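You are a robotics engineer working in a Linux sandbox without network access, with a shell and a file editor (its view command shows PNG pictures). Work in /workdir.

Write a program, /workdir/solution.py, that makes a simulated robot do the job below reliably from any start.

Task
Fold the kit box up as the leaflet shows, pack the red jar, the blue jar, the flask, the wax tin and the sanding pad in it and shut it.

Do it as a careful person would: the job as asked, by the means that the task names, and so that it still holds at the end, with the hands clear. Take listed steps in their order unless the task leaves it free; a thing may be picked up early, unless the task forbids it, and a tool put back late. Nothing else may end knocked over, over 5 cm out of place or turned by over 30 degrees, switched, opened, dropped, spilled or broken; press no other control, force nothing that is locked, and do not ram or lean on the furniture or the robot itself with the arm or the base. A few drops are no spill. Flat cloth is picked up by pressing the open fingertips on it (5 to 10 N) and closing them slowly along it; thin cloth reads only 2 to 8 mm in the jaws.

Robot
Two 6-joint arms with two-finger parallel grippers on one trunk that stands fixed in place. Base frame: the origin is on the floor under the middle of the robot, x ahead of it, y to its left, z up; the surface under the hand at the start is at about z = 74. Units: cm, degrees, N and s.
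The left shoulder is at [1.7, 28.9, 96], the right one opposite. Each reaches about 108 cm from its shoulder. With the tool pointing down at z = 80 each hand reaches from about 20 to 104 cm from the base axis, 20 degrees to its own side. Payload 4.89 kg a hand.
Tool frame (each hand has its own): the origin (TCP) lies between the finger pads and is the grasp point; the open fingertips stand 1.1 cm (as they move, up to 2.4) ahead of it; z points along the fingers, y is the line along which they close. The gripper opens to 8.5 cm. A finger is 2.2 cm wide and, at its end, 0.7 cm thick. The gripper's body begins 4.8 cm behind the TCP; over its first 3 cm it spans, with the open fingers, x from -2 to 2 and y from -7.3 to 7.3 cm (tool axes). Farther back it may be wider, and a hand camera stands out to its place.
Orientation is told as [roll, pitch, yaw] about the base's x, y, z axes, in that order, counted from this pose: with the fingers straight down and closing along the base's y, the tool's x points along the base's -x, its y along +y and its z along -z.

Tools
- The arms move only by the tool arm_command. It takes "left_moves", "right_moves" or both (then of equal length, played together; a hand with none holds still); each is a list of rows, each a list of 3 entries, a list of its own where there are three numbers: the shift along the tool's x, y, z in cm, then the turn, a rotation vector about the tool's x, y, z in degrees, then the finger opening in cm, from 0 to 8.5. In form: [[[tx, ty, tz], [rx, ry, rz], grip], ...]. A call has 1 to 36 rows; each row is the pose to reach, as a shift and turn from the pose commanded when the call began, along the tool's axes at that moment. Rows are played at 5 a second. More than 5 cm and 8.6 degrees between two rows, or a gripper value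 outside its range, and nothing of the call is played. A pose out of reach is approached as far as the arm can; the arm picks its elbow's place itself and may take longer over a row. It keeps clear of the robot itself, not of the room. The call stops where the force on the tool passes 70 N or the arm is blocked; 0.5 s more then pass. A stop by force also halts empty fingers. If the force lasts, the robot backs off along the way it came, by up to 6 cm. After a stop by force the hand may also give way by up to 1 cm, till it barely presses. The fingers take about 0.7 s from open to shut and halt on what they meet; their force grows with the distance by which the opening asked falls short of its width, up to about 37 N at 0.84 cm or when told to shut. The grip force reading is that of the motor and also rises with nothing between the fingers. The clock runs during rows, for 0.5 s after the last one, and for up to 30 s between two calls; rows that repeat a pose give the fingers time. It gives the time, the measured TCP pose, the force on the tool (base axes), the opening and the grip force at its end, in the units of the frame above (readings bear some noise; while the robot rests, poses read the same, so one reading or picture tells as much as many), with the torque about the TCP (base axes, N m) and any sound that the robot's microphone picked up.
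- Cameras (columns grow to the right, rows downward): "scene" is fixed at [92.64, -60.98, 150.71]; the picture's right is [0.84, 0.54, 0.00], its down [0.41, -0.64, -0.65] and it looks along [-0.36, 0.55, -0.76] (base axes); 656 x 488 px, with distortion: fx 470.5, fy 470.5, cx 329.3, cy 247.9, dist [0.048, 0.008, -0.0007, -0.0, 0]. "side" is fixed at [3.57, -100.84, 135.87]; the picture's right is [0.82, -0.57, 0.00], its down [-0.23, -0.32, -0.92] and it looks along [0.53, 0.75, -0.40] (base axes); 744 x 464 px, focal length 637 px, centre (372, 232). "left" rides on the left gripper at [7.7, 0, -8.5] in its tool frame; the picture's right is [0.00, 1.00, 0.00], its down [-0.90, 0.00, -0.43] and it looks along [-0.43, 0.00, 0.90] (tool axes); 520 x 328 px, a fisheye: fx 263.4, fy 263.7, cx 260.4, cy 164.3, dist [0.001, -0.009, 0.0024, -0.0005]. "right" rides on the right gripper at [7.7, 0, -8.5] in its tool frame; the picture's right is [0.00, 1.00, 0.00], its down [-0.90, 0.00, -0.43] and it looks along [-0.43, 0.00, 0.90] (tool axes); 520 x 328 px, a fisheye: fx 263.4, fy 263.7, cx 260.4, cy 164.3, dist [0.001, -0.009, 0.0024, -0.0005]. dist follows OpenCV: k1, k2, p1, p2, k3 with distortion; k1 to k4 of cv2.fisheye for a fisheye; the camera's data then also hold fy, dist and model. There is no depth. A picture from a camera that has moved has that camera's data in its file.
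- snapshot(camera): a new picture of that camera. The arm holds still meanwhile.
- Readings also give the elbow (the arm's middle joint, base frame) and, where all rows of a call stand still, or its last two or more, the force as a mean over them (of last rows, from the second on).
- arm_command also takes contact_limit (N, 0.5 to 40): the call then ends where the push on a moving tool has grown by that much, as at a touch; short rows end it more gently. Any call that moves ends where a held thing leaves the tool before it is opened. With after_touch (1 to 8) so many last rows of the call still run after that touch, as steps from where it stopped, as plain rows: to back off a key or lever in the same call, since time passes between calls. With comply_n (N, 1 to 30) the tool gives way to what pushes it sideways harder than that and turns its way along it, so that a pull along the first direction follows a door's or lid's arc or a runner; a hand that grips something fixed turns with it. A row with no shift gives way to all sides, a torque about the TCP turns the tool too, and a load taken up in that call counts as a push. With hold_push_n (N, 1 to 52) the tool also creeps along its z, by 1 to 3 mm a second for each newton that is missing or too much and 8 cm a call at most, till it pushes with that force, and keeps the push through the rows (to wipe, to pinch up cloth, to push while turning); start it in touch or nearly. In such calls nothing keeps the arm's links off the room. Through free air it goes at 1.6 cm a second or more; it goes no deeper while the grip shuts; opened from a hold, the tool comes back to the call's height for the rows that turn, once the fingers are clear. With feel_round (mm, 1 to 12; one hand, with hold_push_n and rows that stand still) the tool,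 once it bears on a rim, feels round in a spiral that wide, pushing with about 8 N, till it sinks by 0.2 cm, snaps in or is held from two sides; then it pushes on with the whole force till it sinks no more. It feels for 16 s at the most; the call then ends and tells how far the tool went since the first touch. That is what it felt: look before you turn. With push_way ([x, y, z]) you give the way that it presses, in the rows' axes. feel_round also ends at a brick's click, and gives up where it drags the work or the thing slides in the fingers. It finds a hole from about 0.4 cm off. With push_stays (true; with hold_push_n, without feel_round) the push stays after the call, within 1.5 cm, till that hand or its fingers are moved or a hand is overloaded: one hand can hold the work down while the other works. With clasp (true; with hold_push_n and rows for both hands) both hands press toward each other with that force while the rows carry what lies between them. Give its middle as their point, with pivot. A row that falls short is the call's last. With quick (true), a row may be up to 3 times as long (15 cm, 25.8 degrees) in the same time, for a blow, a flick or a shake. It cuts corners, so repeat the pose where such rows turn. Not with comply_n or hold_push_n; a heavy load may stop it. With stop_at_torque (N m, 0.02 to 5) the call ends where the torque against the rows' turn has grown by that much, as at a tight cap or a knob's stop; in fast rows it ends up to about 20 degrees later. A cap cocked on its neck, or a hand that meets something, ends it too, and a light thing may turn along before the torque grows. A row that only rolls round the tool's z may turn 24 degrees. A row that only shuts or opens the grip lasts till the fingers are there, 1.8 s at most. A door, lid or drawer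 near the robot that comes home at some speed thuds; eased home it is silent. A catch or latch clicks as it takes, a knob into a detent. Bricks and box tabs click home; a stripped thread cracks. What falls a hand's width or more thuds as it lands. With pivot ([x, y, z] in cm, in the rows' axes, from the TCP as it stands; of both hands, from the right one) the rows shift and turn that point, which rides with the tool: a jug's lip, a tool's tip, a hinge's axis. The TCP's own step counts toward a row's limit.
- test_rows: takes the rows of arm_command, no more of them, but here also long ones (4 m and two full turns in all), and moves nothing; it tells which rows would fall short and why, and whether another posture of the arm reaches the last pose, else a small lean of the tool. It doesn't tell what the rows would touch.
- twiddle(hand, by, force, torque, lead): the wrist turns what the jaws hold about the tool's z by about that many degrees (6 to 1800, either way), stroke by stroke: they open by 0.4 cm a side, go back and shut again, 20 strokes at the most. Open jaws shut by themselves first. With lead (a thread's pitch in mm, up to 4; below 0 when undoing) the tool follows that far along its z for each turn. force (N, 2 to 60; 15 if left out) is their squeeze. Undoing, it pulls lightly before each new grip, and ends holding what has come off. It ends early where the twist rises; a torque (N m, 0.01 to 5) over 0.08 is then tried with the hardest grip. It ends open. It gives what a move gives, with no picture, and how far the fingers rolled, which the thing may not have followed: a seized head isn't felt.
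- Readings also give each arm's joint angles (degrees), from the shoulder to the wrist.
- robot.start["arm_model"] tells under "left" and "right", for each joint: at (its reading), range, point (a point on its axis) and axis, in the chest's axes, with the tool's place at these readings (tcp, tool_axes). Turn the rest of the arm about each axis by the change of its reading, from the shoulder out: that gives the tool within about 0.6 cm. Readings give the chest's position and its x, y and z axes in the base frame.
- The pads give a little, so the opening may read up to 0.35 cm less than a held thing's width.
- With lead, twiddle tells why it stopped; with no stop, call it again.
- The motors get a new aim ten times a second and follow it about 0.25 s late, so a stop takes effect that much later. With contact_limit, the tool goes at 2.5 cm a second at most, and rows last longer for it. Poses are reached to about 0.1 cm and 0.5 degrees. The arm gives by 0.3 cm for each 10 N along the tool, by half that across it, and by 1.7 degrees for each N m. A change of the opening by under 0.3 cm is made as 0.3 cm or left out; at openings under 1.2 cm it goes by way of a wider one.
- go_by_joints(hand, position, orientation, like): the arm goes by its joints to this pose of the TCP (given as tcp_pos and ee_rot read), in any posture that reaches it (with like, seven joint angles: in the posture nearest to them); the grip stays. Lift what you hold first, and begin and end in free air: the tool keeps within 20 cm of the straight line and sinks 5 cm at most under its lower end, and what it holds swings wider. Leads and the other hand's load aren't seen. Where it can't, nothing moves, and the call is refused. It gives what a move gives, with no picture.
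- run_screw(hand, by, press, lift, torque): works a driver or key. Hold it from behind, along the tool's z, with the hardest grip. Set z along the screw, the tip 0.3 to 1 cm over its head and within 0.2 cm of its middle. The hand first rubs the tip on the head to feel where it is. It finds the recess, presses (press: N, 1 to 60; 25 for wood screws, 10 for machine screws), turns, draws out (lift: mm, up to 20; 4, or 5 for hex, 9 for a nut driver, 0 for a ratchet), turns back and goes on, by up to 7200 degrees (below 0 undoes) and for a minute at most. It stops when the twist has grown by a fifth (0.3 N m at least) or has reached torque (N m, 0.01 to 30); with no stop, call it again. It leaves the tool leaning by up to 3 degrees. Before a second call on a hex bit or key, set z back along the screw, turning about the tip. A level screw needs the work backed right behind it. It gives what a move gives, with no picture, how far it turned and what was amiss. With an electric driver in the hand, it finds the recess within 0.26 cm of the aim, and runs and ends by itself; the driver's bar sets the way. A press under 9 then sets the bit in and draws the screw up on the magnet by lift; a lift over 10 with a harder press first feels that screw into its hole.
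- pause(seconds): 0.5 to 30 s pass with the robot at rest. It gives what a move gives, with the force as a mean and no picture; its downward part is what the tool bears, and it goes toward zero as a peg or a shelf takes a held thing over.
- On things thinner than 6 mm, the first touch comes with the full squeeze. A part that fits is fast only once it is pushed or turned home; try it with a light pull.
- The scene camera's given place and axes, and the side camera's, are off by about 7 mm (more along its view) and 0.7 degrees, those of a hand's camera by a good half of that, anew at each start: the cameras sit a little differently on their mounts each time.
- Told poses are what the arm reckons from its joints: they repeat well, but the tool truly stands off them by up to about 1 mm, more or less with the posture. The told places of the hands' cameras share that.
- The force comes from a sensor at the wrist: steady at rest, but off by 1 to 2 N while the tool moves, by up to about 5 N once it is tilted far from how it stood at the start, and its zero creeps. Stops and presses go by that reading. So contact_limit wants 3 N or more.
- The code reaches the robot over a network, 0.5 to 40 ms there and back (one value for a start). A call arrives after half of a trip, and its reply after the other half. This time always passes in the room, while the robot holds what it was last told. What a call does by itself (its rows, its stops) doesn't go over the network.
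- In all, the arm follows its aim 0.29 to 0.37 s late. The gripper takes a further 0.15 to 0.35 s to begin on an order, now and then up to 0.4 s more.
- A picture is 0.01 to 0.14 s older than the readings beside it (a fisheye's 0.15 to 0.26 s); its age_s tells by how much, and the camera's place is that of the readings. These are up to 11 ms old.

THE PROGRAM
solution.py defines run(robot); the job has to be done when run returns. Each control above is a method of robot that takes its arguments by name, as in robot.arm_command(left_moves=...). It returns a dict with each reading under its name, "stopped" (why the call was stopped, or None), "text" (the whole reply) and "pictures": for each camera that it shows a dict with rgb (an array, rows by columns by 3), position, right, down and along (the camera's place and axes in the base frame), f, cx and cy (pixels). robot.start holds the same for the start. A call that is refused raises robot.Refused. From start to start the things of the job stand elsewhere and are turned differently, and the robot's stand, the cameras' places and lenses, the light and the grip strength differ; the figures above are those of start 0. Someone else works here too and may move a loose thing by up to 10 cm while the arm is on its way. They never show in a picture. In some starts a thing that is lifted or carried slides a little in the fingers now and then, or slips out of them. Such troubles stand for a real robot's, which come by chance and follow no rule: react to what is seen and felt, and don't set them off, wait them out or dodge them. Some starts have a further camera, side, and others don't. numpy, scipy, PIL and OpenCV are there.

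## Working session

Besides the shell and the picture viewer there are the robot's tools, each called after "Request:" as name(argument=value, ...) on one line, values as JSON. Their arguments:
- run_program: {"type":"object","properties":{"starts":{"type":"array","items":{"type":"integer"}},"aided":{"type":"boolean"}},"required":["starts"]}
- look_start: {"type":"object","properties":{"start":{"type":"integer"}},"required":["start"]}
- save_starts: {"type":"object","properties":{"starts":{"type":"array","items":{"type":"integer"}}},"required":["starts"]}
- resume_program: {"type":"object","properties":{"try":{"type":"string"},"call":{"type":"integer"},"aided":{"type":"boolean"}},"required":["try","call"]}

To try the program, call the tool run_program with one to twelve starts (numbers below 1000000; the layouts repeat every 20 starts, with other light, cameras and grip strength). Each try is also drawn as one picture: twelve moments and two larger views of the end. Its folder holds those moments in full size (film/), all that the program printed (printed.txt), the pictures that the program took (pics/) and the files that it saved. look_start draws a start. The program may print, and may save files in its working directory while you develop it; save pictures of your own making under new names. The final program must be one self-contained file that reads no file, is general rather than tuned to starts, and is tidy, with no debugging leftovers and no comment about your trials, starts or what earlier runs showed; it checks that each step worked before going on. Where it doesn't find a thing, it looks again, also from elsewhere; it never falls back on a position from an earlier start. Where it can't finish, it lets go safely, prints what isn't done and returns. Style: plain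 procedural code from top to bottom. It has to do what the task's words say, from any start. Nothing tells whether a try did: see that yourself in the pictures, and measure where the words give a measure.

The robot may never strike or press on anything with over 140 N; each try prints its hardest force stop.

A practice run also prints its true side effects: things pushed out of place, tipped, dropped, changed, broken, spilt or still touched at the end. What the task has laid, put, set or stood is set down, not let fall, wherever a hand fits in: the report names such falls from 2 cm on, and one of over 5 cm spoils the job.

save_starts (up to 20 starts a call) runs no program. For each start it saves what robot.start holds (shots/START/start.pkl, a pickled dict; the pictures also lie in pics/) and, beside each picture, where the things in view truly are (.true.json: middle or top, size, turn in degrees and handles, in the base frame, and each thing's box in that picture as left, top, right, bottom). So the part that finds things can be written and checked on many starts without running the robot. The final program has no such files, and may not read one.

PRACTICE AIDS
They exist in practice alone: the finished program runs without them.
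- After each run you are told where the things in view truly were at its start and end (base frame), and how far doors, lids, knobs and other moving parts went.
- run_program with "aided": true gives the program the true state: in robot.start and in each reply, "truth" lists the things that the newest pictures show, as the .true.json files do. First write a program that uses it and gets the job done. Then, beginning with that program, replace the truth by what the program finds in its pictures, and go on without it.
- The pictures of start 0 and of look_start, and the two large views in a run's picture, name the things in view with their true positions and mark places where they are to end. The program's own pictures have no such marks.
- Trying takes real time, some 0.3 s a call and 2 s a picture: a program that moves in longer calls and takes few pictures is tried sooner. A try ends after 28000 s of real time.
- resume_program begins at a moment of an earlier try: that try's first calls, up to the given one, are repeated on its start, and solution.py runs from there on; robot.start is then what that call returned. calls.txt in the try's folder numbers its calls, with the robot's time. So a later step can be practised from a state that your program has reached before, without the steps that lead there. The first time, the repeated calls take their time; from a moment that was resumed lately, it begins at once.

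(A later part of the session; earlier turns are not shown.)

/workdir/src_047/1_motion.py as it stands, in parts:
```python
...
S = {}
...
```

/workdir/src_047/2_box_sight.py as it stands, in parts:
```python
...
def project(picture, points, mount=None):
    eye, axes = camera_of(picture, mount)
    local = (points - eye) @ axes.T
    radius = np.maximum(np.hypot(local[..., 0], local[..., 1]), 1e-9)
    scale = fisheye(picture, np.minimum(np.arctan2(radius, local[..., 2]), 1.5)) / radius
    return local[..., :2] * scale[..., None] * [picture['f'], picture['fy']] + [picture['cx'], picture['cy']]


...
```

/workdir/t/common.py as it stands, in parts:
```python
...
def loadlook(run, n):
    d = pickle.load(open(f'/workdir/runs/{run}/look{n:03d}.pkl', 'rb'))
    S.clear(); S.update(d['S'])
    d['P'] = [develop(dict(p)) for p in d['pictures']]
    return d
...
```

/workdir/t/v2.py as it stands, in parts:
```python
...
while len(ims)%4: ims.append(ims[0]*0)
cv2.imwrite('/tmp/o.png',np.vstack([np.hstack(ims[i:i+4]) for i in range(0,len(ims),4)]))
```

```bash
cd /workdir && cat src/1_motion.py src/2_box_sight.py
```

```text
"""Folds the kit box, packs five things in it and shuts it.

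Lengths are in cm and angles in degrees. The box frame has its origin under the middle of the base, y toward
the lid and z up. The program works with the lid on the robot's left; where the blank lies the other way round,
all readings and commands are mirrored, so that LID_HAND is always the hand on the lid's side.
"""
import re

import cv2
import numpy as np
from scipy import ndimage
from scipy.spatial.transform import Rotation

X, Y, Z = np.eye(3)
DOWN = np.diag([-1.0, 1.0, -1.0])
TABLE = 74.0
LID_HAND, FRONT_HAND = HANDS = 'left', 'right'
SIDE = {LID_HAND: 1, FRONT_HAND: -1}
OPEN = 8.5
REACH = 90.0
STIFFNESS = 23.0
S = {}


class Trouble(Exception):
    """A step did not go as it should."""


# ---------------------------------------------------------------- geometry

def sin(degrees):
    return np.sin(np.radians(degrees))


def cos(degrees):
    return np.cos(np.radians(degrees))


def wrap(degrees, period=360):
    return (degrees + period / 2) % period - period / 2


def turn(axis, degrees):
    return Rotation.from_rotvec(np.radians(degrees) * np.asarray(axis, float)).as_matrix()


def placed(points, pose):
    """Flat points (n, 2) in the room, for one pose (x, y, yaw) or for many."""
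    pose = np.asarray(pose, float)[..., None, :]
    c, s = cos(pose[..., 2]), sin(pose[..., 2])
    x, y = points[..., 0], points[..., 1]
    return np.stack([c * x - s * y, s * x + c * y], -1) + pose[..., :2]


def seen_from(points, pose):
    """The reverse of placed."""
    pose = np.asarray(pose, float)
    return placed(points - pose[..., None, :2], pose * [0, 0, -1])


def in_room(points, box=None):
    x, y, yaw = S['box'] if box is None else box
    return np.asarray(points, float) @ turn(Z, yaw).T + [x, y, TABLE]


def in_box(points):
    return (np.asarray(points, float) - in_room([0, 0, 0])) @ turn(Z, S['box'][2])


def box_way(direction):
    return turn(Z, S['box'][2]) @ np.asarray(direction, float)


def posture(yaw, lean=0.0, toward=Y):
    """Tool axes: fingers down and turned by yaw, then the hand leant toward a side."""
    return turn(np.cross(Z, toward), lean) @ turn(Z, yaw) @ DOWN


def tip_length(gap):
    return float(np.interp(gap, [0, 2, 3, 4, 5, 6, 7, 8.5], [2.4, 2.38, 2.32, 2.22, 2.07, 1.87, 1.62, 1.1]))


def at(point, axes, gap=0.0):
    """The hand pose (TCP, axes, opening) that has the middle of the fingertips at a point of the room."""
    return np.asarray(point, float) - axes[:, 2] * tip_length(gap), axes, gap


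def at_box(point, axes, gap=0.0):
    return at(in_room(point), turn(Z, S['box'][2]) @ axes, gap)


def shifted(pose, by):
    return pose[0] + by, pose[1], pose[2]


def with_gap(pose, gap):
    """The same fingertip place with another opening."""
    return at(pose[0] + pose[1][:, 2] * tip_length(pose[2]), pose[1], gap)


def stretch(hand, wrist):
    """How far the wrist (..., 3) is from the arm's root."""
    return np.linalg.norm(wrist - [6, 42 * SIDE[hand], 96], axis=-1)


def wrist_of(pose):
    return pose[0] - 24.2 * pose[1][:, 2]


# ---------------------------------------------------------------- readings and moves

def real(hand):
    return hand if S['flip'][1] > 0 else HANDS[1 - HANDS.index(hand)]


def reading(hand, name):
    return S['reply'][real(hand) + '_' + name]


def force(hand):
    return np.array(reading(hand, 'ft_force')) * S['flip']


def measured(hand):
    axes = Rotation.from_euler('xyz', reading(hand, 'ee_rot'), degrees=True).as_matrix() @ DOWN
    return np.array(reading(hand, 'tcp_pos')) * S['flip'], axes * np.outer(S['flip'], S['flip'])


def tip_of(hand):
    place, axes = measured(hand)
    return place + axes[:, 2] * tip_length(reading(hand, 'finger_gap'))


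def take_poses():
    for hand in HANDS:
        S[hand] = (*measured(hand), float(np.clip(reading(hand, 'finger_gap'), 0, OPEN)))


def note(reply):
    S['reply'] = reply
    S['clicks'] += sum(line.count('click') for line in reply['text'].split('\n') if line.startswith('heard'))


def rest(seconds):
    note(S['robot'].pause(seconds=seconds))


def lean_and_yaw(hand, axes):
    """Tool axes as a lean (rotation vector) and a yaw that is counted within the wrist's range."""
    across = np.cross(Z, -axes[:, 2])
    size = np.linalg.norm(across)
    lean = across / max(size, 1e-9) * np.arctan2(size, -axes[2, 2])
    flat = Rotation.from_rotvec(-lean).as_matrix() @ axes @ DOWN
    middle = -40 * SIDE[hand]
    return lean, wrap(np.degrees(np.arctan2(flat[1, 0], flat[0, 0])) - middle) + middle


def between(hand, a, b, share):
    (lean_a, yaw_a), (lean_b, yaw_b) = lean_and_yaw(hand, a[1]), lean_and_yaw(hand, b[1])
    axes = Rotation.from_rotvec(lean_a + (lean_b - lean_a) * share).as_matrix() @ posture(yaw_a + (yaw_b - yaw_a) * share)
    return a[0] + (b[0] - a[0]) * share, axes, a[2] + (b[2] - a[2]) * share


def rows_needed(hand, a, b, cm, deg):
    (lean_a, yaw_a), (lean_b, yaw_b) = lean_and_yaw(hand, a[1]), lean_and_yaw(hand, b[1])
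    angle = np.degrees(np.linalg.norm(lean_b - lean_a)) + abs(yaw_b - yaw_a)
    return max(1, int(np.ceil(max(np.linalg.norm(b[0] - a[0]) / cm, angle / deg) - 1e-6)))


def cut_into_rows(paths, cm, deg):
    rows = {hand: [S[hand]] for hand in paths}
    for i in range(max(len(path) for path in paths.values())):
        legs = {hand: (rows[hand][-1], path[min(i, len(path) - 1)]) for hand, path in paths.items()}
        count = max(rows_needed(hand, *leg, cm, deg) for hand, leg in legs.items())
        for hand, leg in legs.items():
            rows[hand] += [between(hand, *leg, (j + 1) / count) for j in range(count)]
    return {hand: path[1:] for hand, path in rows.items()}


def play(rows, options):
    """One arm_command; afterwards S[hand] is the pose from which the next rows count."""
    flip, call = S['flip'], dict(options)
    for hand, path in rows.items():
        place, axes, _ = S[hand]
        call[real(hand) + '_moves'] = [
            [(axes.T @ (p - place) * flip).tolist(),
             (np.degrees(Rotation.from_matrix(axes.T @ a).as_rotvec()) * flip * flip[1]).tolist(),
             float(np.clip(gap, 0, OPEN))] for p, a, gap in path]
        if 'hold_push_n' in options:
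            call['push_way'] = (axes.T @ -Z * flip).tolist()
    try:
        note(S['robot'].arm_command(**call))
    except S['robot'].Refused as refusal:
        raise Trouble(f'a move was refused: {refusal}')
    stopped = S['reply']['stopped']
    for hand, path in rows.items():
        S[hand] = path[-1]
        place, axes = measured(hand)
        astray = np.linalg.norm(place - S[hand][0]) > 0.13 or np.linalg.norm(axes - S[hand][1]) > 0.025
        free = np.linalg.norm(force(hand)) < 3.5
        if stopped or 'hold_push_n' in options or (free and astray):
            gap = float(np.clip(reading(hand, 'finger_gap'), 0, OPEN)) if stopped and hand not in S['held'] else S[hand][2]
            S[hand] = place - (0 if free else 0.03) * force(hand), axes, gap
    return stopped


def move(paths, cm=4.5, deg=8.3, **options):
    """Takes each hand through its poses. Tells whether a touch, or the loss of a held thing, ended the move."""
    paths = {hand: path if isinstance(path, list) else [path] for hand, path in paths.items()}
    for _ in range(30):
        rows = cut_into_rows(paths, cm, deg)
        stopped = play({hand: path[:36] for hand, path in rows.items()}, options)
        done = 36
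        if stopped and 'left the tool' in stopped:
            if any(hand in S['held'] for hand in paths):
                return True
            row = re.search(r'row (\d+)', stopped)
            done = int(row.group(1)) - 1 if row else 0
        elif stopped and 'contact_limit' in options and 'changed' in stopped:
            return True
        elif stopped:
            raise Trouble('the arm met something: ' + stopped)
        paths = {hand: path[done:] for hand, path in rows.items()}
        if not any(paths.values()):
            return False
    raise Trouble('a move did not come to its end')


def lower(hand, pose, height):
    """Goes above a pose, then down to it, feeling for anything in the way."""
    move({hand: shifted(pose, Z * height)})
    if move({hand: pose}, cm=1.0, contact_limit=12):
        move({hand: shifted(pose, Z * height)})
        raise Trouble('something is in the way of the fingers')


def press(hand, newtons, aside=np.zeros(3)):
    """Presses down and goes on doing so till the hand is moved."""
    move({hand: [shifted(S[hand], aside)] * 7}, hold_push_n=newtons, push_stays=True)
    trace('press', hand)
    if force(hand)[2] < 0.5 * newtons:
        raise Trouble('the fingers found nothing to press on')


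def let_off(hand, away):
    """Ends a press straight upward, so that the card is not dragged along, and then goes away."""
    move({hand: [shifted(S[hand], 1.1 * Z)] * 3 + [shifted(S[hand], box_way(away))]})


def lift(hand, height):
    """Raises the fingertips to at least this height over the table."""
    rise = TABLE + height - tip_of(hand)[2]
    if rise > 0:
        move({hand: shifted(S[hand], Z * (rise + 0.03 * max(force(hand)[2], 0)))})


# ---------------------------------------------------------------- the box as a model

HALF = 0.15
NEAR, FAR = -1, 1
END = {NEAR: 'near ', FAR: 'far '}


def strip(y0, half0, y1, half1):
    return [(-half0, y0), (half0, y0), (half1, y1), (-half1, y1)]


def box_model():
    """Hinges as name: (parent, point, way out), and convex pieces of card as (name, corners), all lying flat."""
    hinges = {'front wall': ('base', -8.16 * Y, -Y), 'wall top': ('front wall', -13.68 * Y, -Y),
              'inner wall': ('wall top', -14.35 * Y, -Y), 'back wall': ('base', 8.16 * Y, Y),
              'lid': ('back wall', 13.65 * Y, Y), 'flap': ('lid', 28.96 * Y, Y)}
    pieces = [('base', strip(-8.16, 9.65, 8.16, 9.65)), ('front wall', strip(-8.16, 9.75, -13.68, 9.75)),
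              ('wall top', strip(-13.68, 9.45, -14.35, 9.45)), ('inner wall', strip(-14.35, 9.38, -19.55, 9.12)),
              ('back wall', strip(8.16, 9.75, 13.65, 9.75)), ('lid', strip(13.65, 9.22, 28.96, 9.22)),
              ('flap', strip(28.96, 8.7, 33.58, 7.6))]
    ear = np.array([(10, 7.82), (15, 7.82), (15, 11.8), (14, 13.77), (10, 13.77)])
    wing = np.array([(9.22, 14.3), (10.3, 14.45), (11.6, 15.55), (12.8, 17.25), (13.88, 19.4), (13.88, 26.4), (9.22, 28.35)])
    for sx, end in END.items():
        hinges[end + 'side'] = 'base', 9.65 * sx * X, sx * X
        hinges[end + 'front ear'] = end + 'side', -7.82 * Y, -Y
        hinges[end + 'back ear'] = end + 'side', 7.82 * Y, Y
        hinges[end + 'wing'] = 'lid', 9.22 * sx * X, sx * X
        pieces += [(end + 'side', np.array([(9.65, -7.82), (15.2, -7.82), (15.2, 7.82), (9.65, 7.82)]) * [sx, 1]),
                   (end + 'front ear', ear * [sx, -1]), (end + 'back ear', ear * [sx, 1]), (end + 'wing', wing * [sx, 1]),
                   ('inner wall', np.add(strip(-19.55, 1.65, -19.87, 1.65), [5.35 * sx, 0]))]
    return hinges, [(name, np.array(corners, float)) for name, corners in pieces]


def piece_sides(corners):
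    """For each side of a convex piece: its start, its run and its outward normal."""
    runs = np.roll(corners, -1, 0) - corners
    normals = runs[:, ::-1] * [1, -1] / np.linalg.norm(runs, axis=1)[:, None]
    return corners, runs, normals * np.sign(((corners - corners.mean(0)) * normals).sum(1))[:, None]


def beyond_piece(corners, points):
    """About how far flat points lie outside a piece; below 0 inside it."""
    starts, _, normals = piece_sides(corners)
    return (points @ normals.T - (starts * normals).sum(1)).max(-1)


def model_tables():
    """Each piece as a slab of planes, points along the edges of its faces, and points spread over it."""
    slabs, edges, spread = [], [], []
    grid = np.stack(np.meshgrid(np.arange(-16, 16, 0.5), np.arange(-20, 34, 0.5)), -1).reshape(-1, 2) + 0.1
    for name, corners in PIECES:
        index = PANELS.index(name)
        starts, runs, normals = piece_sides(corners)
        joined = np.min([beyond_piece(other, starts + runs / 2 + 0.05 * normals) for _, other in PIECES], 0) < 0
        slabs.append((index, np.vstack([np.c_[normals, 0 * joined], Z, -Z]),
                      np.r_[(starts * normals).sum(1), 2 * HALF, 0], np.r_[joined, True, True]))
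        for start, run in zip(starts, runs):
            length = np.linalg.norm(run)
            for s in np.arange(0.5, length - 0.4, 0.7):
                edges += [(index, *(start + run * s / length), z, *(run / length), 0) for z in (0, 2 * HALF)]
        spread += [(index, *point, HALF) for point in grid[beyond_piece(corners, grid) < 0]]
    return slabs, np.array(edges), np.array(spread)


HINGES, PIECES = box_model()
PANELS = ['base', *HINGES]
SLABS, EDGES, SPREAD = model_tables()


def panel_frames(box, folds):
    """For each panel the rotation and the shift that take its flat coordinates to the room."""
    frames = {'base': (turn(Z, box[2]), np.array([box[0], box[1], TABLE]))}
    for name, (parent, point, out) in HINGES.items():
        axes, shift = frames[parent]
        fold, pivot = turn(np.cross(out, Z), folds[name]), point + HALF * Z
        frames[name] = axes @ fold, axes @ (pivot - fold @ pivot) + shift
    axes, shifts = (np.array(part) for part in zip(*frames.values()))
    lying_axes, lying_shift = frames[S['lies on']]
    rock = axes[0] @ lying_axes.T
    return rock @ axes, (shifts - lying_shift) @ rock.T + shifts[0]


def on_panels(frames, table, along=0.0):
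    """Rows of EDGES or SPREAD as points of the room."""
    index = table[:, 0].astype(int)
    points = table[:, 1:4] + (along * table[:, 4:7] if along else 0)
    return np.einsum('nij,nj->ni', frames[0][index], points) + frames[1][index]


def shows_white(frames, eye, rays):
    """Whether each ray meets a white face of the card first, not a brown cut edge or the table."""
    nearest, white = np.full(len(rays), np.inf), np.zeros(len(rays), bool)
    for index, normals, offsets, is_white in SLABS:
        planes = normals @ frames[0][index].T
        rate = rays @ planes.T + 1e-12
        distance = (offsets - planes @ (eye - frames[1][index])) / rate
        entries = np.where(rate < 0, distance, -np.inf)
        entry = entries.max(1)
        hit = (entry < np.where(rate > 0, distance, np.inf).min(1)) & (entry > 0) & (entry < nearest)
        nearest[hit], white[hit] = entry[hit], is_white[entries.argmax(1)[hit]]
    return white


# ---------------------------------------------------------------- pictures

def camera_of(picture, mount=None):
    """Place and axes of a picture's camera, corrected for the way it truly sits on its mount."""
    mount = S['mount'][picture['camera']] if mount is None else mount
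    axes = np.array([picture['right'], picture['down'], picture['along']]) * S['flip']
    return picture['position'] * S['flip'] + mount[:3] @ axes, turn(mount[3:], 1) @ axes


def fisheye(picture, angle):
    return angle * (1 + sum(k * angle ** (2 * i + 2) for i, k in enumerate(picture['dist'][:4])))


def project(picture, points, mount=None):
    eye, axes = camera_of(picture, mount)
    local = (points - eye) @ axes.T
    radius = np.maximum(np.hypot(local[..., 0], local[..., 1]), 1e-9)
    scale = fisheye(picture, np.minimum(np.arctan2(radius, local[..., 2]), 1.5)) / radius
    return local[..., :2] * scale[..., None] * [picture['f'], picture['fy']] + [picture['cx'], picture['cy']]


def unproject(picture, pixel, height):
    """The point at this height over the table that a pixel shows."""
    eye, axes = camera_of(picture)
    flat = (pixel - np.array([picture['cx'], picture['cy']])) / [picture['f'], picture['fy']]
    radius, angles = max(np.linalg.norm(flat), 1e-9), np.linspace(0, 1.5, 300)
    angle = np.interp(radius, fisheye(picture, angles), angles)
    ray = np.r_[flat / radius * np.sin(angle), np.cos(angle)] @ axes
    return eye + ray * (TABLE + height - eye[2]) / min(ray[2], -0.05)


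def sample(image, pixels):
    """The image between its pixels; not a number outside it."""
    return ndimage.map_coordinates(image, [pixels[..., 1], pixels[..., 0]], order=1, cval=np.nan)


def hue(rgb):
    """Warmth (red over blue) and greenness, both free of brightness."""
    red, green, blue = np.moveaxis(np.log(rgb + 4.0), -1, 0)
    return red - blue, green - (red + blue) / 2


def wood_colour(picture):
    """The bench's colour in a view from high up: the warmer part of what lies at its level under the hands."""
    grid = np.stack(np.meshgrid(np.arange(45, 85), np.arange(-50, 50), [TABLE]), -1).reshape(-1, 3)
    rgb = np.stack([sample(picture['smooth'][..., i], project(picture, grid)) for i in range(3)], -1)
    rgb = rgb[np.nan_to_num(rgb[:, 1]) > 0.6 * np.nanmedian(rgb[:, 1])]
    warmth = hue(rgb)[0]
    return np.median(rgb[(warmth > np.percentile(warmth, 65)) & (warmth < np.percentile(warmth, 95))], 0)


def develop(picture):
    """Adds maps of brightness, of hue against white, of bare wood, and one that rises on white card."""
    rgb = picture['rgb'].astype(np.float32)
    picture['smooth'] = cv2.GaussianBlur(rgb, (0, 0), 1.2)
    if picture['camera'] not in S['wood']:
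        S['wood'][picture['camera']] = wood_colour(picture)
    wood = S['wood'][picture['camera']]
    grey = picture['smooth'].mean(2)
    level = np.percentile(grey, 70)
    warmth, green = np.array(hue(picture['smooth'])) - (np.array(hue(wood)) - [0.21, 0.01])[:, None, None]
    black = ndimage.binary_opening(grey < 0.28 * level, np.ones((5, 5)))
    card = cv2.GaussianBlur(rgb[..., 2] / wood[2] - 0.9 * rgb[..., 0] / wood[0], (0, 0), 0.8) * wood.mean() / (0.35 * level)
    picture.update(grey=grey / level, warmth=warmth, green=green, black=ndimage.binary_dilation(black, iterations=4))
    picture['card'] = np.where(picture['black'], np.nan, card)
    picture['woody'] = 1.0 * ((np.abs(warmth - 0.25) < 0.13) & (np.abs(green - 0.01) < 0.045) & (grey > 0.3 * level))
    return picture


def photograph(*hands):
    rest(0.6)
    return [develop(dict(S['robot'].snapshot(camera=real(hand))['pictures'][real(hand)], camera=real(hand))) for hand in hands]


# ---------------------------------------------------------------- fitting the model to pictures

def visible_edges(picture, frames, edges):
    """The edge points that should show white on one side only, their pixels, and the way to the other side."""
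    eye, _ = camera_of(picture)
    points, ahead = on_panels(frames, edges), on_panels(frames, edges, 0.1)
    across = np.cross(points - eye, ahead - points)
    across *= 0.1 / np.maximum(np.linalg.norm(across, axis=1), 1e-9)[:, None]
    white = shows_white(frames, eye, np.vstack([points + across, points - across]) - eye).reshape(2, -1)
    pixels = project(picture, points)
    run = project(picture, ahead) - pixels
    normals = run[:, ::-1] * [1, -1] / np.maximum(np.linalg.norm(run, axis=1), 1e-9)[:, None]
    outward = np.sign(((project(picture, points + across) - pixels) * normals).sum(1)) * np.where(white[0], -1, 1)
    keep = (white[0] != white[1]) & (np.linalg.norm(run, axis=1) > 0.15) & np.isfinite(sample(picture['card'], pixels))
    return edges[keep], pixels[keep], (normals * outward[:, None])[keep]


def steps_across(picture, pixels, normals, radius):
    """Offsets along each normal, and how much the card map drops at each of them."""
    offsets = np.arange(-radius - 1.5, radius + 1.6, 0.5)
    line = pixels[:, None] + offsets[:, None] * normals[:, None]
    level = sum(sample(picture['card'], line + s * (normals[:, ::-1] * [1, -1])[:, None]) for s in (-2, 0, 2)) / 3
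    return offsets[3:-3], np.nan_to_num(level[:, :-6] - level[:, 6:])


def match_edges(picture, frames, radius):
    """The model's edge points for which an edge is found nearby, where that is, and how many were looked for."""
    edges, pixels, normals = visible_edges(picture, frames, EDGES)
    offsets, drop = steps_across(picture, pixels, normals, radius)
    best = (drop * np.exp(-0.5 * (offsets / (1.3 * radius)) ** 2)).argmax(1).clip(1, len(offsets) - 2)
    before, peak, after = (drop[np.arange(len(drop)), best + k] for k in (-1, 0, 1))
    fine = 0.5 * (before - after) / np.minimum(before - 2 * peak + after, -1e-6)
    good = (peak > 0.1) & (np.abs(fine) < 1.5)
    found = pixels + (offsets[best] + 0.5 * fine)[:, None] * normals
    return edges[good], found[good], normals[good], len(edges)


def is_loose(name):
    """Whether a fold's angle may have changed: it has been creased, and the locked front wall does not hold it."""
    return abs(S['fold'][name]) > 2 and name not in S['locked']


def fit_box(pictures, radii=(10, 6, 3, 3), calibrate=False):
    """Refines the box's place and folds, or else its place and the cameras' mounts. Gives the share of edges that fit."""
    def unpack(values):
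        if calibrate:
            return values[:3], S['fold'], dict(zip(HANDS, values[3:].reshape(2, 6)))
        return values[:3], dict(zip(HINGES, values[3:])), S['mount']

    def misses(values):
        box, folds, mounts = unpack(values)
        frames = panel_frames(box, folds)
        return np.concatenate([((project(picture, on_panels(frames, edges), mounts[picture['camera']]) - found) * normals).sum(1)
                               for picture, (edges, found, normals, _) in zip(pictures, matches)])

    if calibrate:
        values = np.r_[S['box'], S['mount']['left'], S['mount']['right']]
        expected, spread = np.r_[S['box'], np.zeros(12)], np.r_[3, 3, 6, np.full(12, 0.4)]
    else:
        values = np.r_[S['box'], [S['fold'][name] for name in HINGES]]
        expected, spread = values.copy(), np.r_[1, 1, 2, [3.0 if is_loose(name) else 0.01 for name in HINGES]]
    for radius in radii:
        matches = [match_edges(picture, panel_frames(S['box'], S['fold']), radius) for picture in pictures]
        miss = misses(values)
        slope = np.stack([(misses(values + 0.01 * step) - miss) / 0.01 for step in np.eye(len(values))], 1)
        change = np.zeros(len(values))
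        for scale in np.geomspace(radius / 2, max(0.6, radius / 6), 6):
            weighted = slope.T / (1 + ((miss + slope @ change) / scale) ** 2)
            change = np.linalg.solve(weighted @ slope + np.diag(spread ** -2.0), (expected - values) / spread ** 2 - weighted @ miss)
        values = values + change
        S['box'], S['fold'], S['mount'] = unpack(values)
    return (np.abs(misses(values)) < 1.5).sum() / max(60, sum(match[3] for match in matches))


def edge_evidence(picture, frames, panels):
    """How well the edges of these panels agree with the picture."""
    _, pixels, normals = visible_edges(picture, frames, EDGES[np.isin(EDGES[:, 0], panels)])
    return (np.clip(steps_across(picture, pixels, normals, 1.5)[1].max(1) / 0.2, 0, 1) - 0.4).sum()


def find_fold(pictures, name):
    """Tries all angles for one fold: the edges and the white area of the panels that it moves should fit."""
    angles = np.arange(-50 if 'ear' in name else 0, 112, 2.0) + 0.01
    trials = [panel_frames(S['box'], {**S['fold'], name: angle}) for angle in angles]
    panels = np.flatnonzero(np.abs(trials[0][0] - trials[-1][0]).max((1, 2)) > 0.1)
    swept = np.vstack([on_panels(frames, SPREAD[np.isin(SPREAD[:, 0], panels)]) for frames in trials[::3]])
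    scores = np.zeros(len(angles))
    for picture in pictures:
        eye = camera_of(picture)[0]
        points = swept[np.unique(np.int32(project(picture, swept) / 2.5), axis=0, return_index=True)[1]]
        points = points[::max(1, len(points) // 1200)]
        pixels = project(picture, points)
        white = np.nan_to_num(np.clip((0.12 - sample(picture['warmth'], pixels)) / 0.07, -1, 1) * (1 - sample(1.0 * picture['black'], pixels)))
        scores += [edge_evidence(picture, frames, panels) + 0.25 * white @ shows_white(frames, eye, points - eye) for frames in trials]
    S['fold'] = {**S['fold'], name: angles[np.argmax(ndimage.gaussian_filter1d(scores, 0.7, mode='nearest'))]}
```

```bash
cd /workdir && cat t/t23.py; cat t/drops.py; cat t/common.py; python3 t/drops.py 048 | cut -c1-260; ls runs | tail -15
```

```text
exec(open('/workdir/t/common.py').read())
cases=[(52,38,'flask'),(53,36,'flask'),(55,34,'blue jar'),(58,54,'wax tin'),(61,30,'red jar'),(63,38,'red jar'),(63,86,'wax tin'),(62,47,'sanding pad'),(53,87,'sanding pad'),(54,35,'flask'),(60,39,'wax tin'),(55,82,'wax tin'),(59,32,'red jar'),(52,84,'wax tin')]
sel=[int(a) for a in sys.argv[1:]]
for i,(s,n,name) in enumerate(cases):
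    if sel and i not in sel: continue
    last=pickle.load(open(f'/workdir/runs/048_start{s}/look{n+8:03d}.pkl','rb'))['true'][name]
    out=[]; t=time.process_time()
    for k in range(n,n+8):
        d=loadlook(f'048_start{s}',k); S.update(fallen={name},lying={},vacant=[])
        tr=last if (s,n) in((60,39),(55,82),(59,32)) else d['true'][name]
        c=np.array(tr['centre'])*S['flip']
        f=[x for p in d['P'] for x in sightings(name,p)]
        if not f: out.append('-'); continue
        q,pose,how=max(f,key=lambda x:x[0])
        out.append(f"{np.linalg.norm(pose[:2]-c[:2]):.1f}{'s' if how[1] else ''}{'^%d'%how[0] if how[0] else ''}({q*100:.0f})")
    print(i,s,name,last['tilt'],*out,f'{(time.process_time()-t)/8:.1f}s')
import re,glob,sys
for f in sorted(glob.glob(f'/workdir/runs/{sys.argv[1]}_*/log.txt')):
    L=open(f).read().split('\n')
    for i,l in enumerate(L):
        m=re.search(r'DROPPED (.*) about \[(.*)\] height ([\d.]+)',l)
        if not m: continue
        n=m.group(1); look=None; res=''
        for k in L[i+1:i+8]:
            mm=re.search(r'look(\d+)',k)
            if mm and not look: look=mm.group(1)
            if 'things:' in k:
                r=re.search(n+r' (\[[^\]]*\] tilt \d+)',k); res=r.group(1) if r else '-'; break
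        nxt=[k for k in L[i+1:] if re.search(r'(pack '+n+r'|pack TROUBLE)',k)][:1]
        print(f.split('/')[-2][-2:], 'look',look, f'{n:11s}', 'at', [round(float(x)) for x in m.group(2).split()], f'h{float(m.group(3)):.0f} ->', re.sub(' +',' ',res), 'FAIL' if not nxt or 'TROUBLE' in nxt[0] else 'ok')
import pickle, glob, sys, time, numpy as np, cv2
np.set_printoptions(precision=2, suppress=True, linewidth=200)
for f in sorted(glob.glob('/workdir/src/*.py')): exec(compile(open(f).read(), f, 'exec'))
def fresh():
    S.clear(); S.update(flip=np.ones(3), mount={h: np.zeros(6) for h in HANDS}, wood={}, white={}, fold=dict.fromkeys(HINGES, 0.0), held={}, clicks=0, items={}, packed=set())
def load36(s):
    out = {}
    for n in ('survey1_left', 'survey1_right', 'survey2_left', 'survey2_right', 'item_red_jar', 'item_blue_jar', 'item_flask', 'item_wax_tin', 'item_sanding_pad'):
        p, t = pickle.load(open(f'/workdir/runs/036_start{s}/{n}.pkl', 'rb'))
        out[n] = develop(dict(p, camera='right' if any(k in n for k in ('right', 'jar', 'flask')) else 'left'))
    truth = {x['name']: x for x in pickle.load(open(f'/workdir/runs/036_start{s}/survey2_scene.pkl', 'rb'))[1]}
    return out, truth
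def loadlook(run, n):
    d = pickle.load(open(f'/workdir/runs/{run}/look{n:03d}.pkl', 'rb'))
    S.clear(); S.update(d['S'])
    d['P'] = [develop(dict(p)) for p in d['pictures']]
    return d
def draw(p, folds=None, box=None, scale=2, crop=True):
    frames = panel_frames(S['box'] if box is None else box, folds or S['fold'])
    im = cv2.resize(p['rgb'][..., ::-1], None, fx=scale, fy=scale, interpolation=cv2.INTER_CUBIC)
    _, px, nm = visible_edges(p, frames, EDGES)
    for q in px: cv2.circle(im, tuple(np.int32((q + 0.5) * scale)), 1, (0, 0, 255), -1)
    return im
52 look 38 flask       at [4, -2] h8 -> [ 5.4 -4. 2.1] tilt 90 FAIL
52 look 84 wax tin     at [-6, 0] h8 -> - FAIL
52 look 130 sanding pad at [-1, 5] h8 -> - ok
53 look 36 flask       at [4, -2] h8 -> [ 5.8 -4.8 2.1] tilt 90 FAIL
53 look 82 wax tin     at [-6, 0] h8 -> [-15.6 0.3 1. ] tilt 0 ok
53 look 87 sanding pad at [2, 5] h8 -> [8. 5.4 6. ] tilt 31 FAIL
54 look 35 flask       at [5, -6] h8 -> [ 5.6 -10.5 1.1] tilt 0 FAIL
54 look 65 sanding pad at [9, 0] h7 -> [13.9 7.3 1.1] tilt 0 ok
55 look 30 red jar     at [6, -9] h7 -> [ 7.4 -10.8 1.5] tilt 0 ok
55 look 34 blue jar    at [5, 4] h8 -> [3.2 4. 1.8] tilt 180 FAIL
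55 look 82 wax tin     at [0, 0] h8 -> - FAIL
56 look 36 blue jar    at [3, -3] h8 -> [ 1. -11.6 1.5] tilt 0 ok
56 look 40 flask       at [9, -5] h7 -> [ 9.7 -14.2 1.1] tilt 180 ok
56 look 44 wax tin     at [-12, 3] h8 -> [-13.4 7.3 1. ] tilt 0 ok
56 look 49 sanding pad at [-4, 4] h8 -> - ok
57 look 35 flask       at [6, 15] h14 -> [ 4.7 21.6 1.7] tilt 2 ok
57 look 42 sanding pad at [-1, 5] h8 -> [-0.9 4. 1.4] tilt 0 ok
58 look 38 flask       at [3, -5] h8 -> [ 1.1 -12.1 1.1] tilt 0 FAIL
58 look 54 wax tin     at [6, -2] h7 -> [10.9 -0.9 2.6] tilt 90 FAIL
58 look 102 sanding pad at [-2, 5] h8 -> [-1.1 4.7 1.4] tilt 0 ok
59 look 32 red jar     at [1, -7] h8 -> - FAIL
59 look 87 sanding pad at [3, 4] h8 -> - ok
60 look 35 flask       at [5, -9] h8 -> - ok
60 look 39 wax tin     at [-6, 0] h8 -> - FAIL
61 look 30 red jar     at [-2, -4] h8 -> [ -1.7 -15.6 1.5] tilt 180 FAIL
61 look 82 sanding pad at [-12, 3] h7 -> [-15.2 10.2 1.1] tilt 0 ok
62 look 30 red jar     at [-5, -12] h7 -> - ok
62 look 35 blue jar    at [5, 4] h8 -> [ 5.2 -0.7 1.8] tilt 0 ok
62 look 47 sanding pad at [2, 5] h8 -> [8. 4.5 5.9] tilt 31 FAIL
63 look 38 red jar     at [-2, -4] h8 -> [-2.2 -4.5 2.5] tilt 88 FAIL
63 look 80 blue jar    at [9, -6] h7 -> [ 12.8 -15. 1.5] tilt 0 ok
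63 look 86 wax tin     at [3, -1] h8 -> [ 6.9 -0.5 2.8] tilt 43 FAIL
047_start49
047_start50
047_start51
048_start52
048_start53
048_start54
048_start55
048_start56
048_start57
048_start58
048_start59
048_start60
048_start61
048_start62
048_start63
```

```bash
cd /workdir && python3 - <<'E'
s=open('t/t23.py').read()
s=s.replace("S.update(fallen={name},lying={},vacant=[])","S.update(fallen={name},lying={},vacant=[],room=st['room'],heights=st['heights'])")
s=s.replace("    out=[]; t=","    st=pickle.load(open(glob.glob(f'/workdir/runs/048_start{s}/state_pack_box_*.pkl')[0],'rb'))\n    out=[]; t=")
open('t/t23.py','w').write(s)
E
python3 t/t23.py
```

```text
0 52 flask 90 0.2s(84) 0.3s(82) 0.1s(83) - - - - - 0.9s
1 53 flask 90 - - - - - - - - 1.0s
2 55 blue jar 180 0.2s(79) 0.1s(82) 0.1s(81) - - - - - 0.3s
3 58 wax tin 90 - 13.7s(77) - - - - - 12.8s(69) 0.3s
4 61 red jar 180 0.1s(85) - 0.3s(85) 0.2s(80) 0.1(89) 0.1s(79) 0.1s(83) 0.3s(81) 0.4s
5 63 red jar 88 - - - - - 1.2(65) - - 0.3s
6 63 wax tin 43 - - - 10.6s(72) - - 10.6s(71) - 0.4s
7 62 sanding pad 31 - - 2.4(74) 0.6^4(84) 0.6(81) 0.6^4(82) 0.7(79) 0.6^4(83) 0.6s
8 53 sanding pad 31 2.3(78) - 0.8(83) - 0.9(82) - 1.0(82) - 0.6s
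9 54 flask 0 - - - 0.3(79) 0.1(99) 0.1(88) 0.1(90) 0.2(89) 0.7s
10 60 wax tin 180 - - - - - - 0.7s(80) 16.0s(69) 0.4s
11 55 wax tin 180 - - - - 20.9s(70) - - 0.7s(81) 0.4s
12 59 red jar 180 0.1s(78) - - 0.2s(82) 0.0(93) 0.2s(82) 0.1s(83) 0.4s(79) 0.4s
13 52 wax tin 180 - - - - - - - 102.6s(66) 0.3s
```

```bash
cd /workdir && cat > t/t24.py <<'E'
exec(open('/workdir/t/common.py').read())
cases=[(52,38,'flask'),(53,36,'flask'),(55,34,'blue jar'),(58,54,'wax tin'),(61,30,'red jar'),(63,38,'red jar'),(63,86,'wax tin'),(53,87,'sanding pad'),(60,39,'wax tin'),(55,82,'wax tin'),(59,32,'red jar'),(52,84,'wax tin')]
rows=[]
for i,(s,n,name) in enumerate(cases):
    last=pickle.load(open(f'/workdir/runs/048_start{s}/look{n+8:03d}.pkl','rb'))['true'][name]
    row=[]
    for k in (n,n+1,n+3):
        d=loadlook(f'048_start{s}',k)
        tr=last if (s,n) in((60,39),(55,82),(59,32),(52,84)) else d['true'][name]
        c=np.array(tr['centre'])*S['flip']
        best=min(d['P'],key=lambda p:np.linalg.norm(project(p,c)-[260,164]))
        q=np.int32(project(best,c))
        im=np.pad(best['rgb'],((200,200),(200,200),(0,0)))
        q=np.clip(q+200,60,[860,668])
        im=im[q[1]-55:q[1]+55,q[0]-55:q[0]+55,::-1]
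        im=cv2.resize(im,None,fx=2,fy=2,interpolation=cv2.INTER_CUBIC)
        cv2.putText(im,f'{i} {s}/{k}',(3,12),0,0.45,(0,0,255),1)
        row.append(im)
    rows.append(np.hstack(row))
cv2.imwrite('/tmp/o.png',np.vstack([np.hstack(rows[i:i+2]) for i in range(0,12,2)]))
E
python3 t/t24.py
```

```text
(no output)
```

View /tmp/o.png

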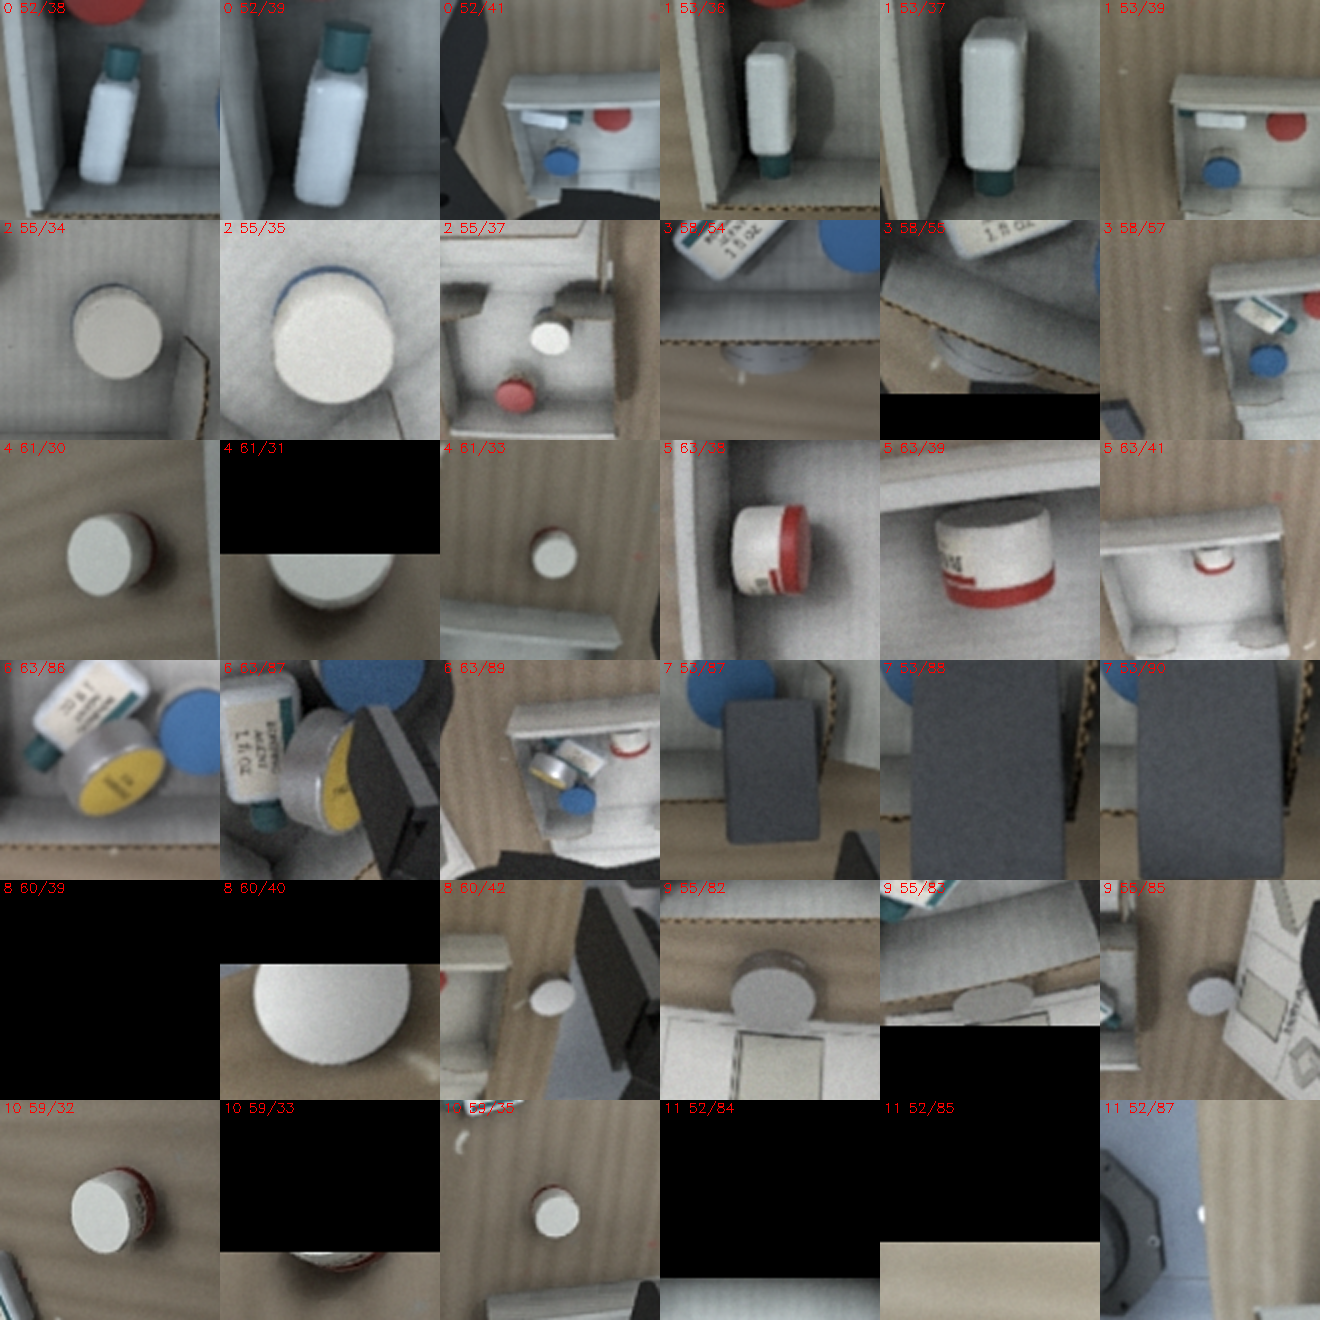

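```bash
cd /workdir && for f in $(grep -l slipped runs/04[0-7]_*/log.txt runs/03[7-9]_*/log.txt); do echo "== $f"; grep -B1 -A3 slipped $f | grep -v 'look[0-9]' | cut -c1-150; done; grep -h 'take_hold.*True' runs/047_*/log.txt | awk '{n=$3; g=$NF; s[n]+=g; c[n]++; if(!(n in mn)||g<mn[n])mn[n]=g; if(g>mx[n])mx[n]=g} END{for(n in s)print n, s[n]/c[n], mn[n], mx[n]}'; ls -d runs/0[34]*_start* | wc -l
```

```text
== runs/040_start28/log.txt
   t660 STOP stopped in row 8 (right hand): the held thing left the tool; the commanded pose is now the measured 
The flask slipped out of the fingers.
t661 set_down right False [ 75.02   1.92 -52.26]
t669 take_hold flask right False lean None gap 8.51
== runs/047_start44/log.txt
   t41 STOP stopped in row 10 (left hand): the held thing left the tool; the commanded pose is now the measured 
The wax tin slipped out of the fingers.
t42 set_down left False [59. 33.  0.]
t63 drag_blank goal [ 64.5 -11.    6. ] got [ 64.72 -11.48   6.25] box [ 64.8 -11.4   6. ] tilt 0 
t80 take_hold blue jar right True lean 0 gap 4.39
== runs/047_start45/log.txt
   t40 STOP stopped in row 7 (left hand): the held thing left the tool; the commanded pose is now the measured o
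The wax tin slipped out of the fingers.
t42 set_down left False [56. 46.  0.]
t67 drag_blank goal [61.5  2.  15. ] got [61.01  1.91 21.99] box [61.   1.9 22. ] tilt 0 
t84 take_hold wax tin left True lean 0 gap 5.3
--
   t710 STOP stopped in row 12 (right hand): the held thing left the tool; the commanded pose is now the measured
The flask slipped out of the fingers.
t711 set_down right False [ 66.16   1.49 -27.89]
t719 take_hold flask right False lean None gap 8.53
== runs/038_start4/log.txt
   t40 STOP stopped in row 10 (left hand): the held thing left the tool; the commanded pose is now the measured 
The wax tin slipped out of the fingers.
t41 set_down left False [59. 33.  0.]
t61 drag_blank goal [ 64.5 -11.    6. ] got [ 64.81 -11.46   6.35] box [ 64.8 -11.3   6. ] tilt 0 
--
   t675 STOP stopped in row 14 (left hand): the held thing left the tool; the commanded pose is now the measured 
The sanding pad slipped out of the fingers.
t676 set_down left False [63.99 -6.9   0.9 ]
t690 take_hold sanding pad right False lean None gap 8.53
sanding 4.2025 4.19 4.22
flask 3.59824 3.58 3.64
red 4.388 4.35 4.42
wax 5.3075 5.26 5.35
blue 4.39187 4.35 4.41
81
```

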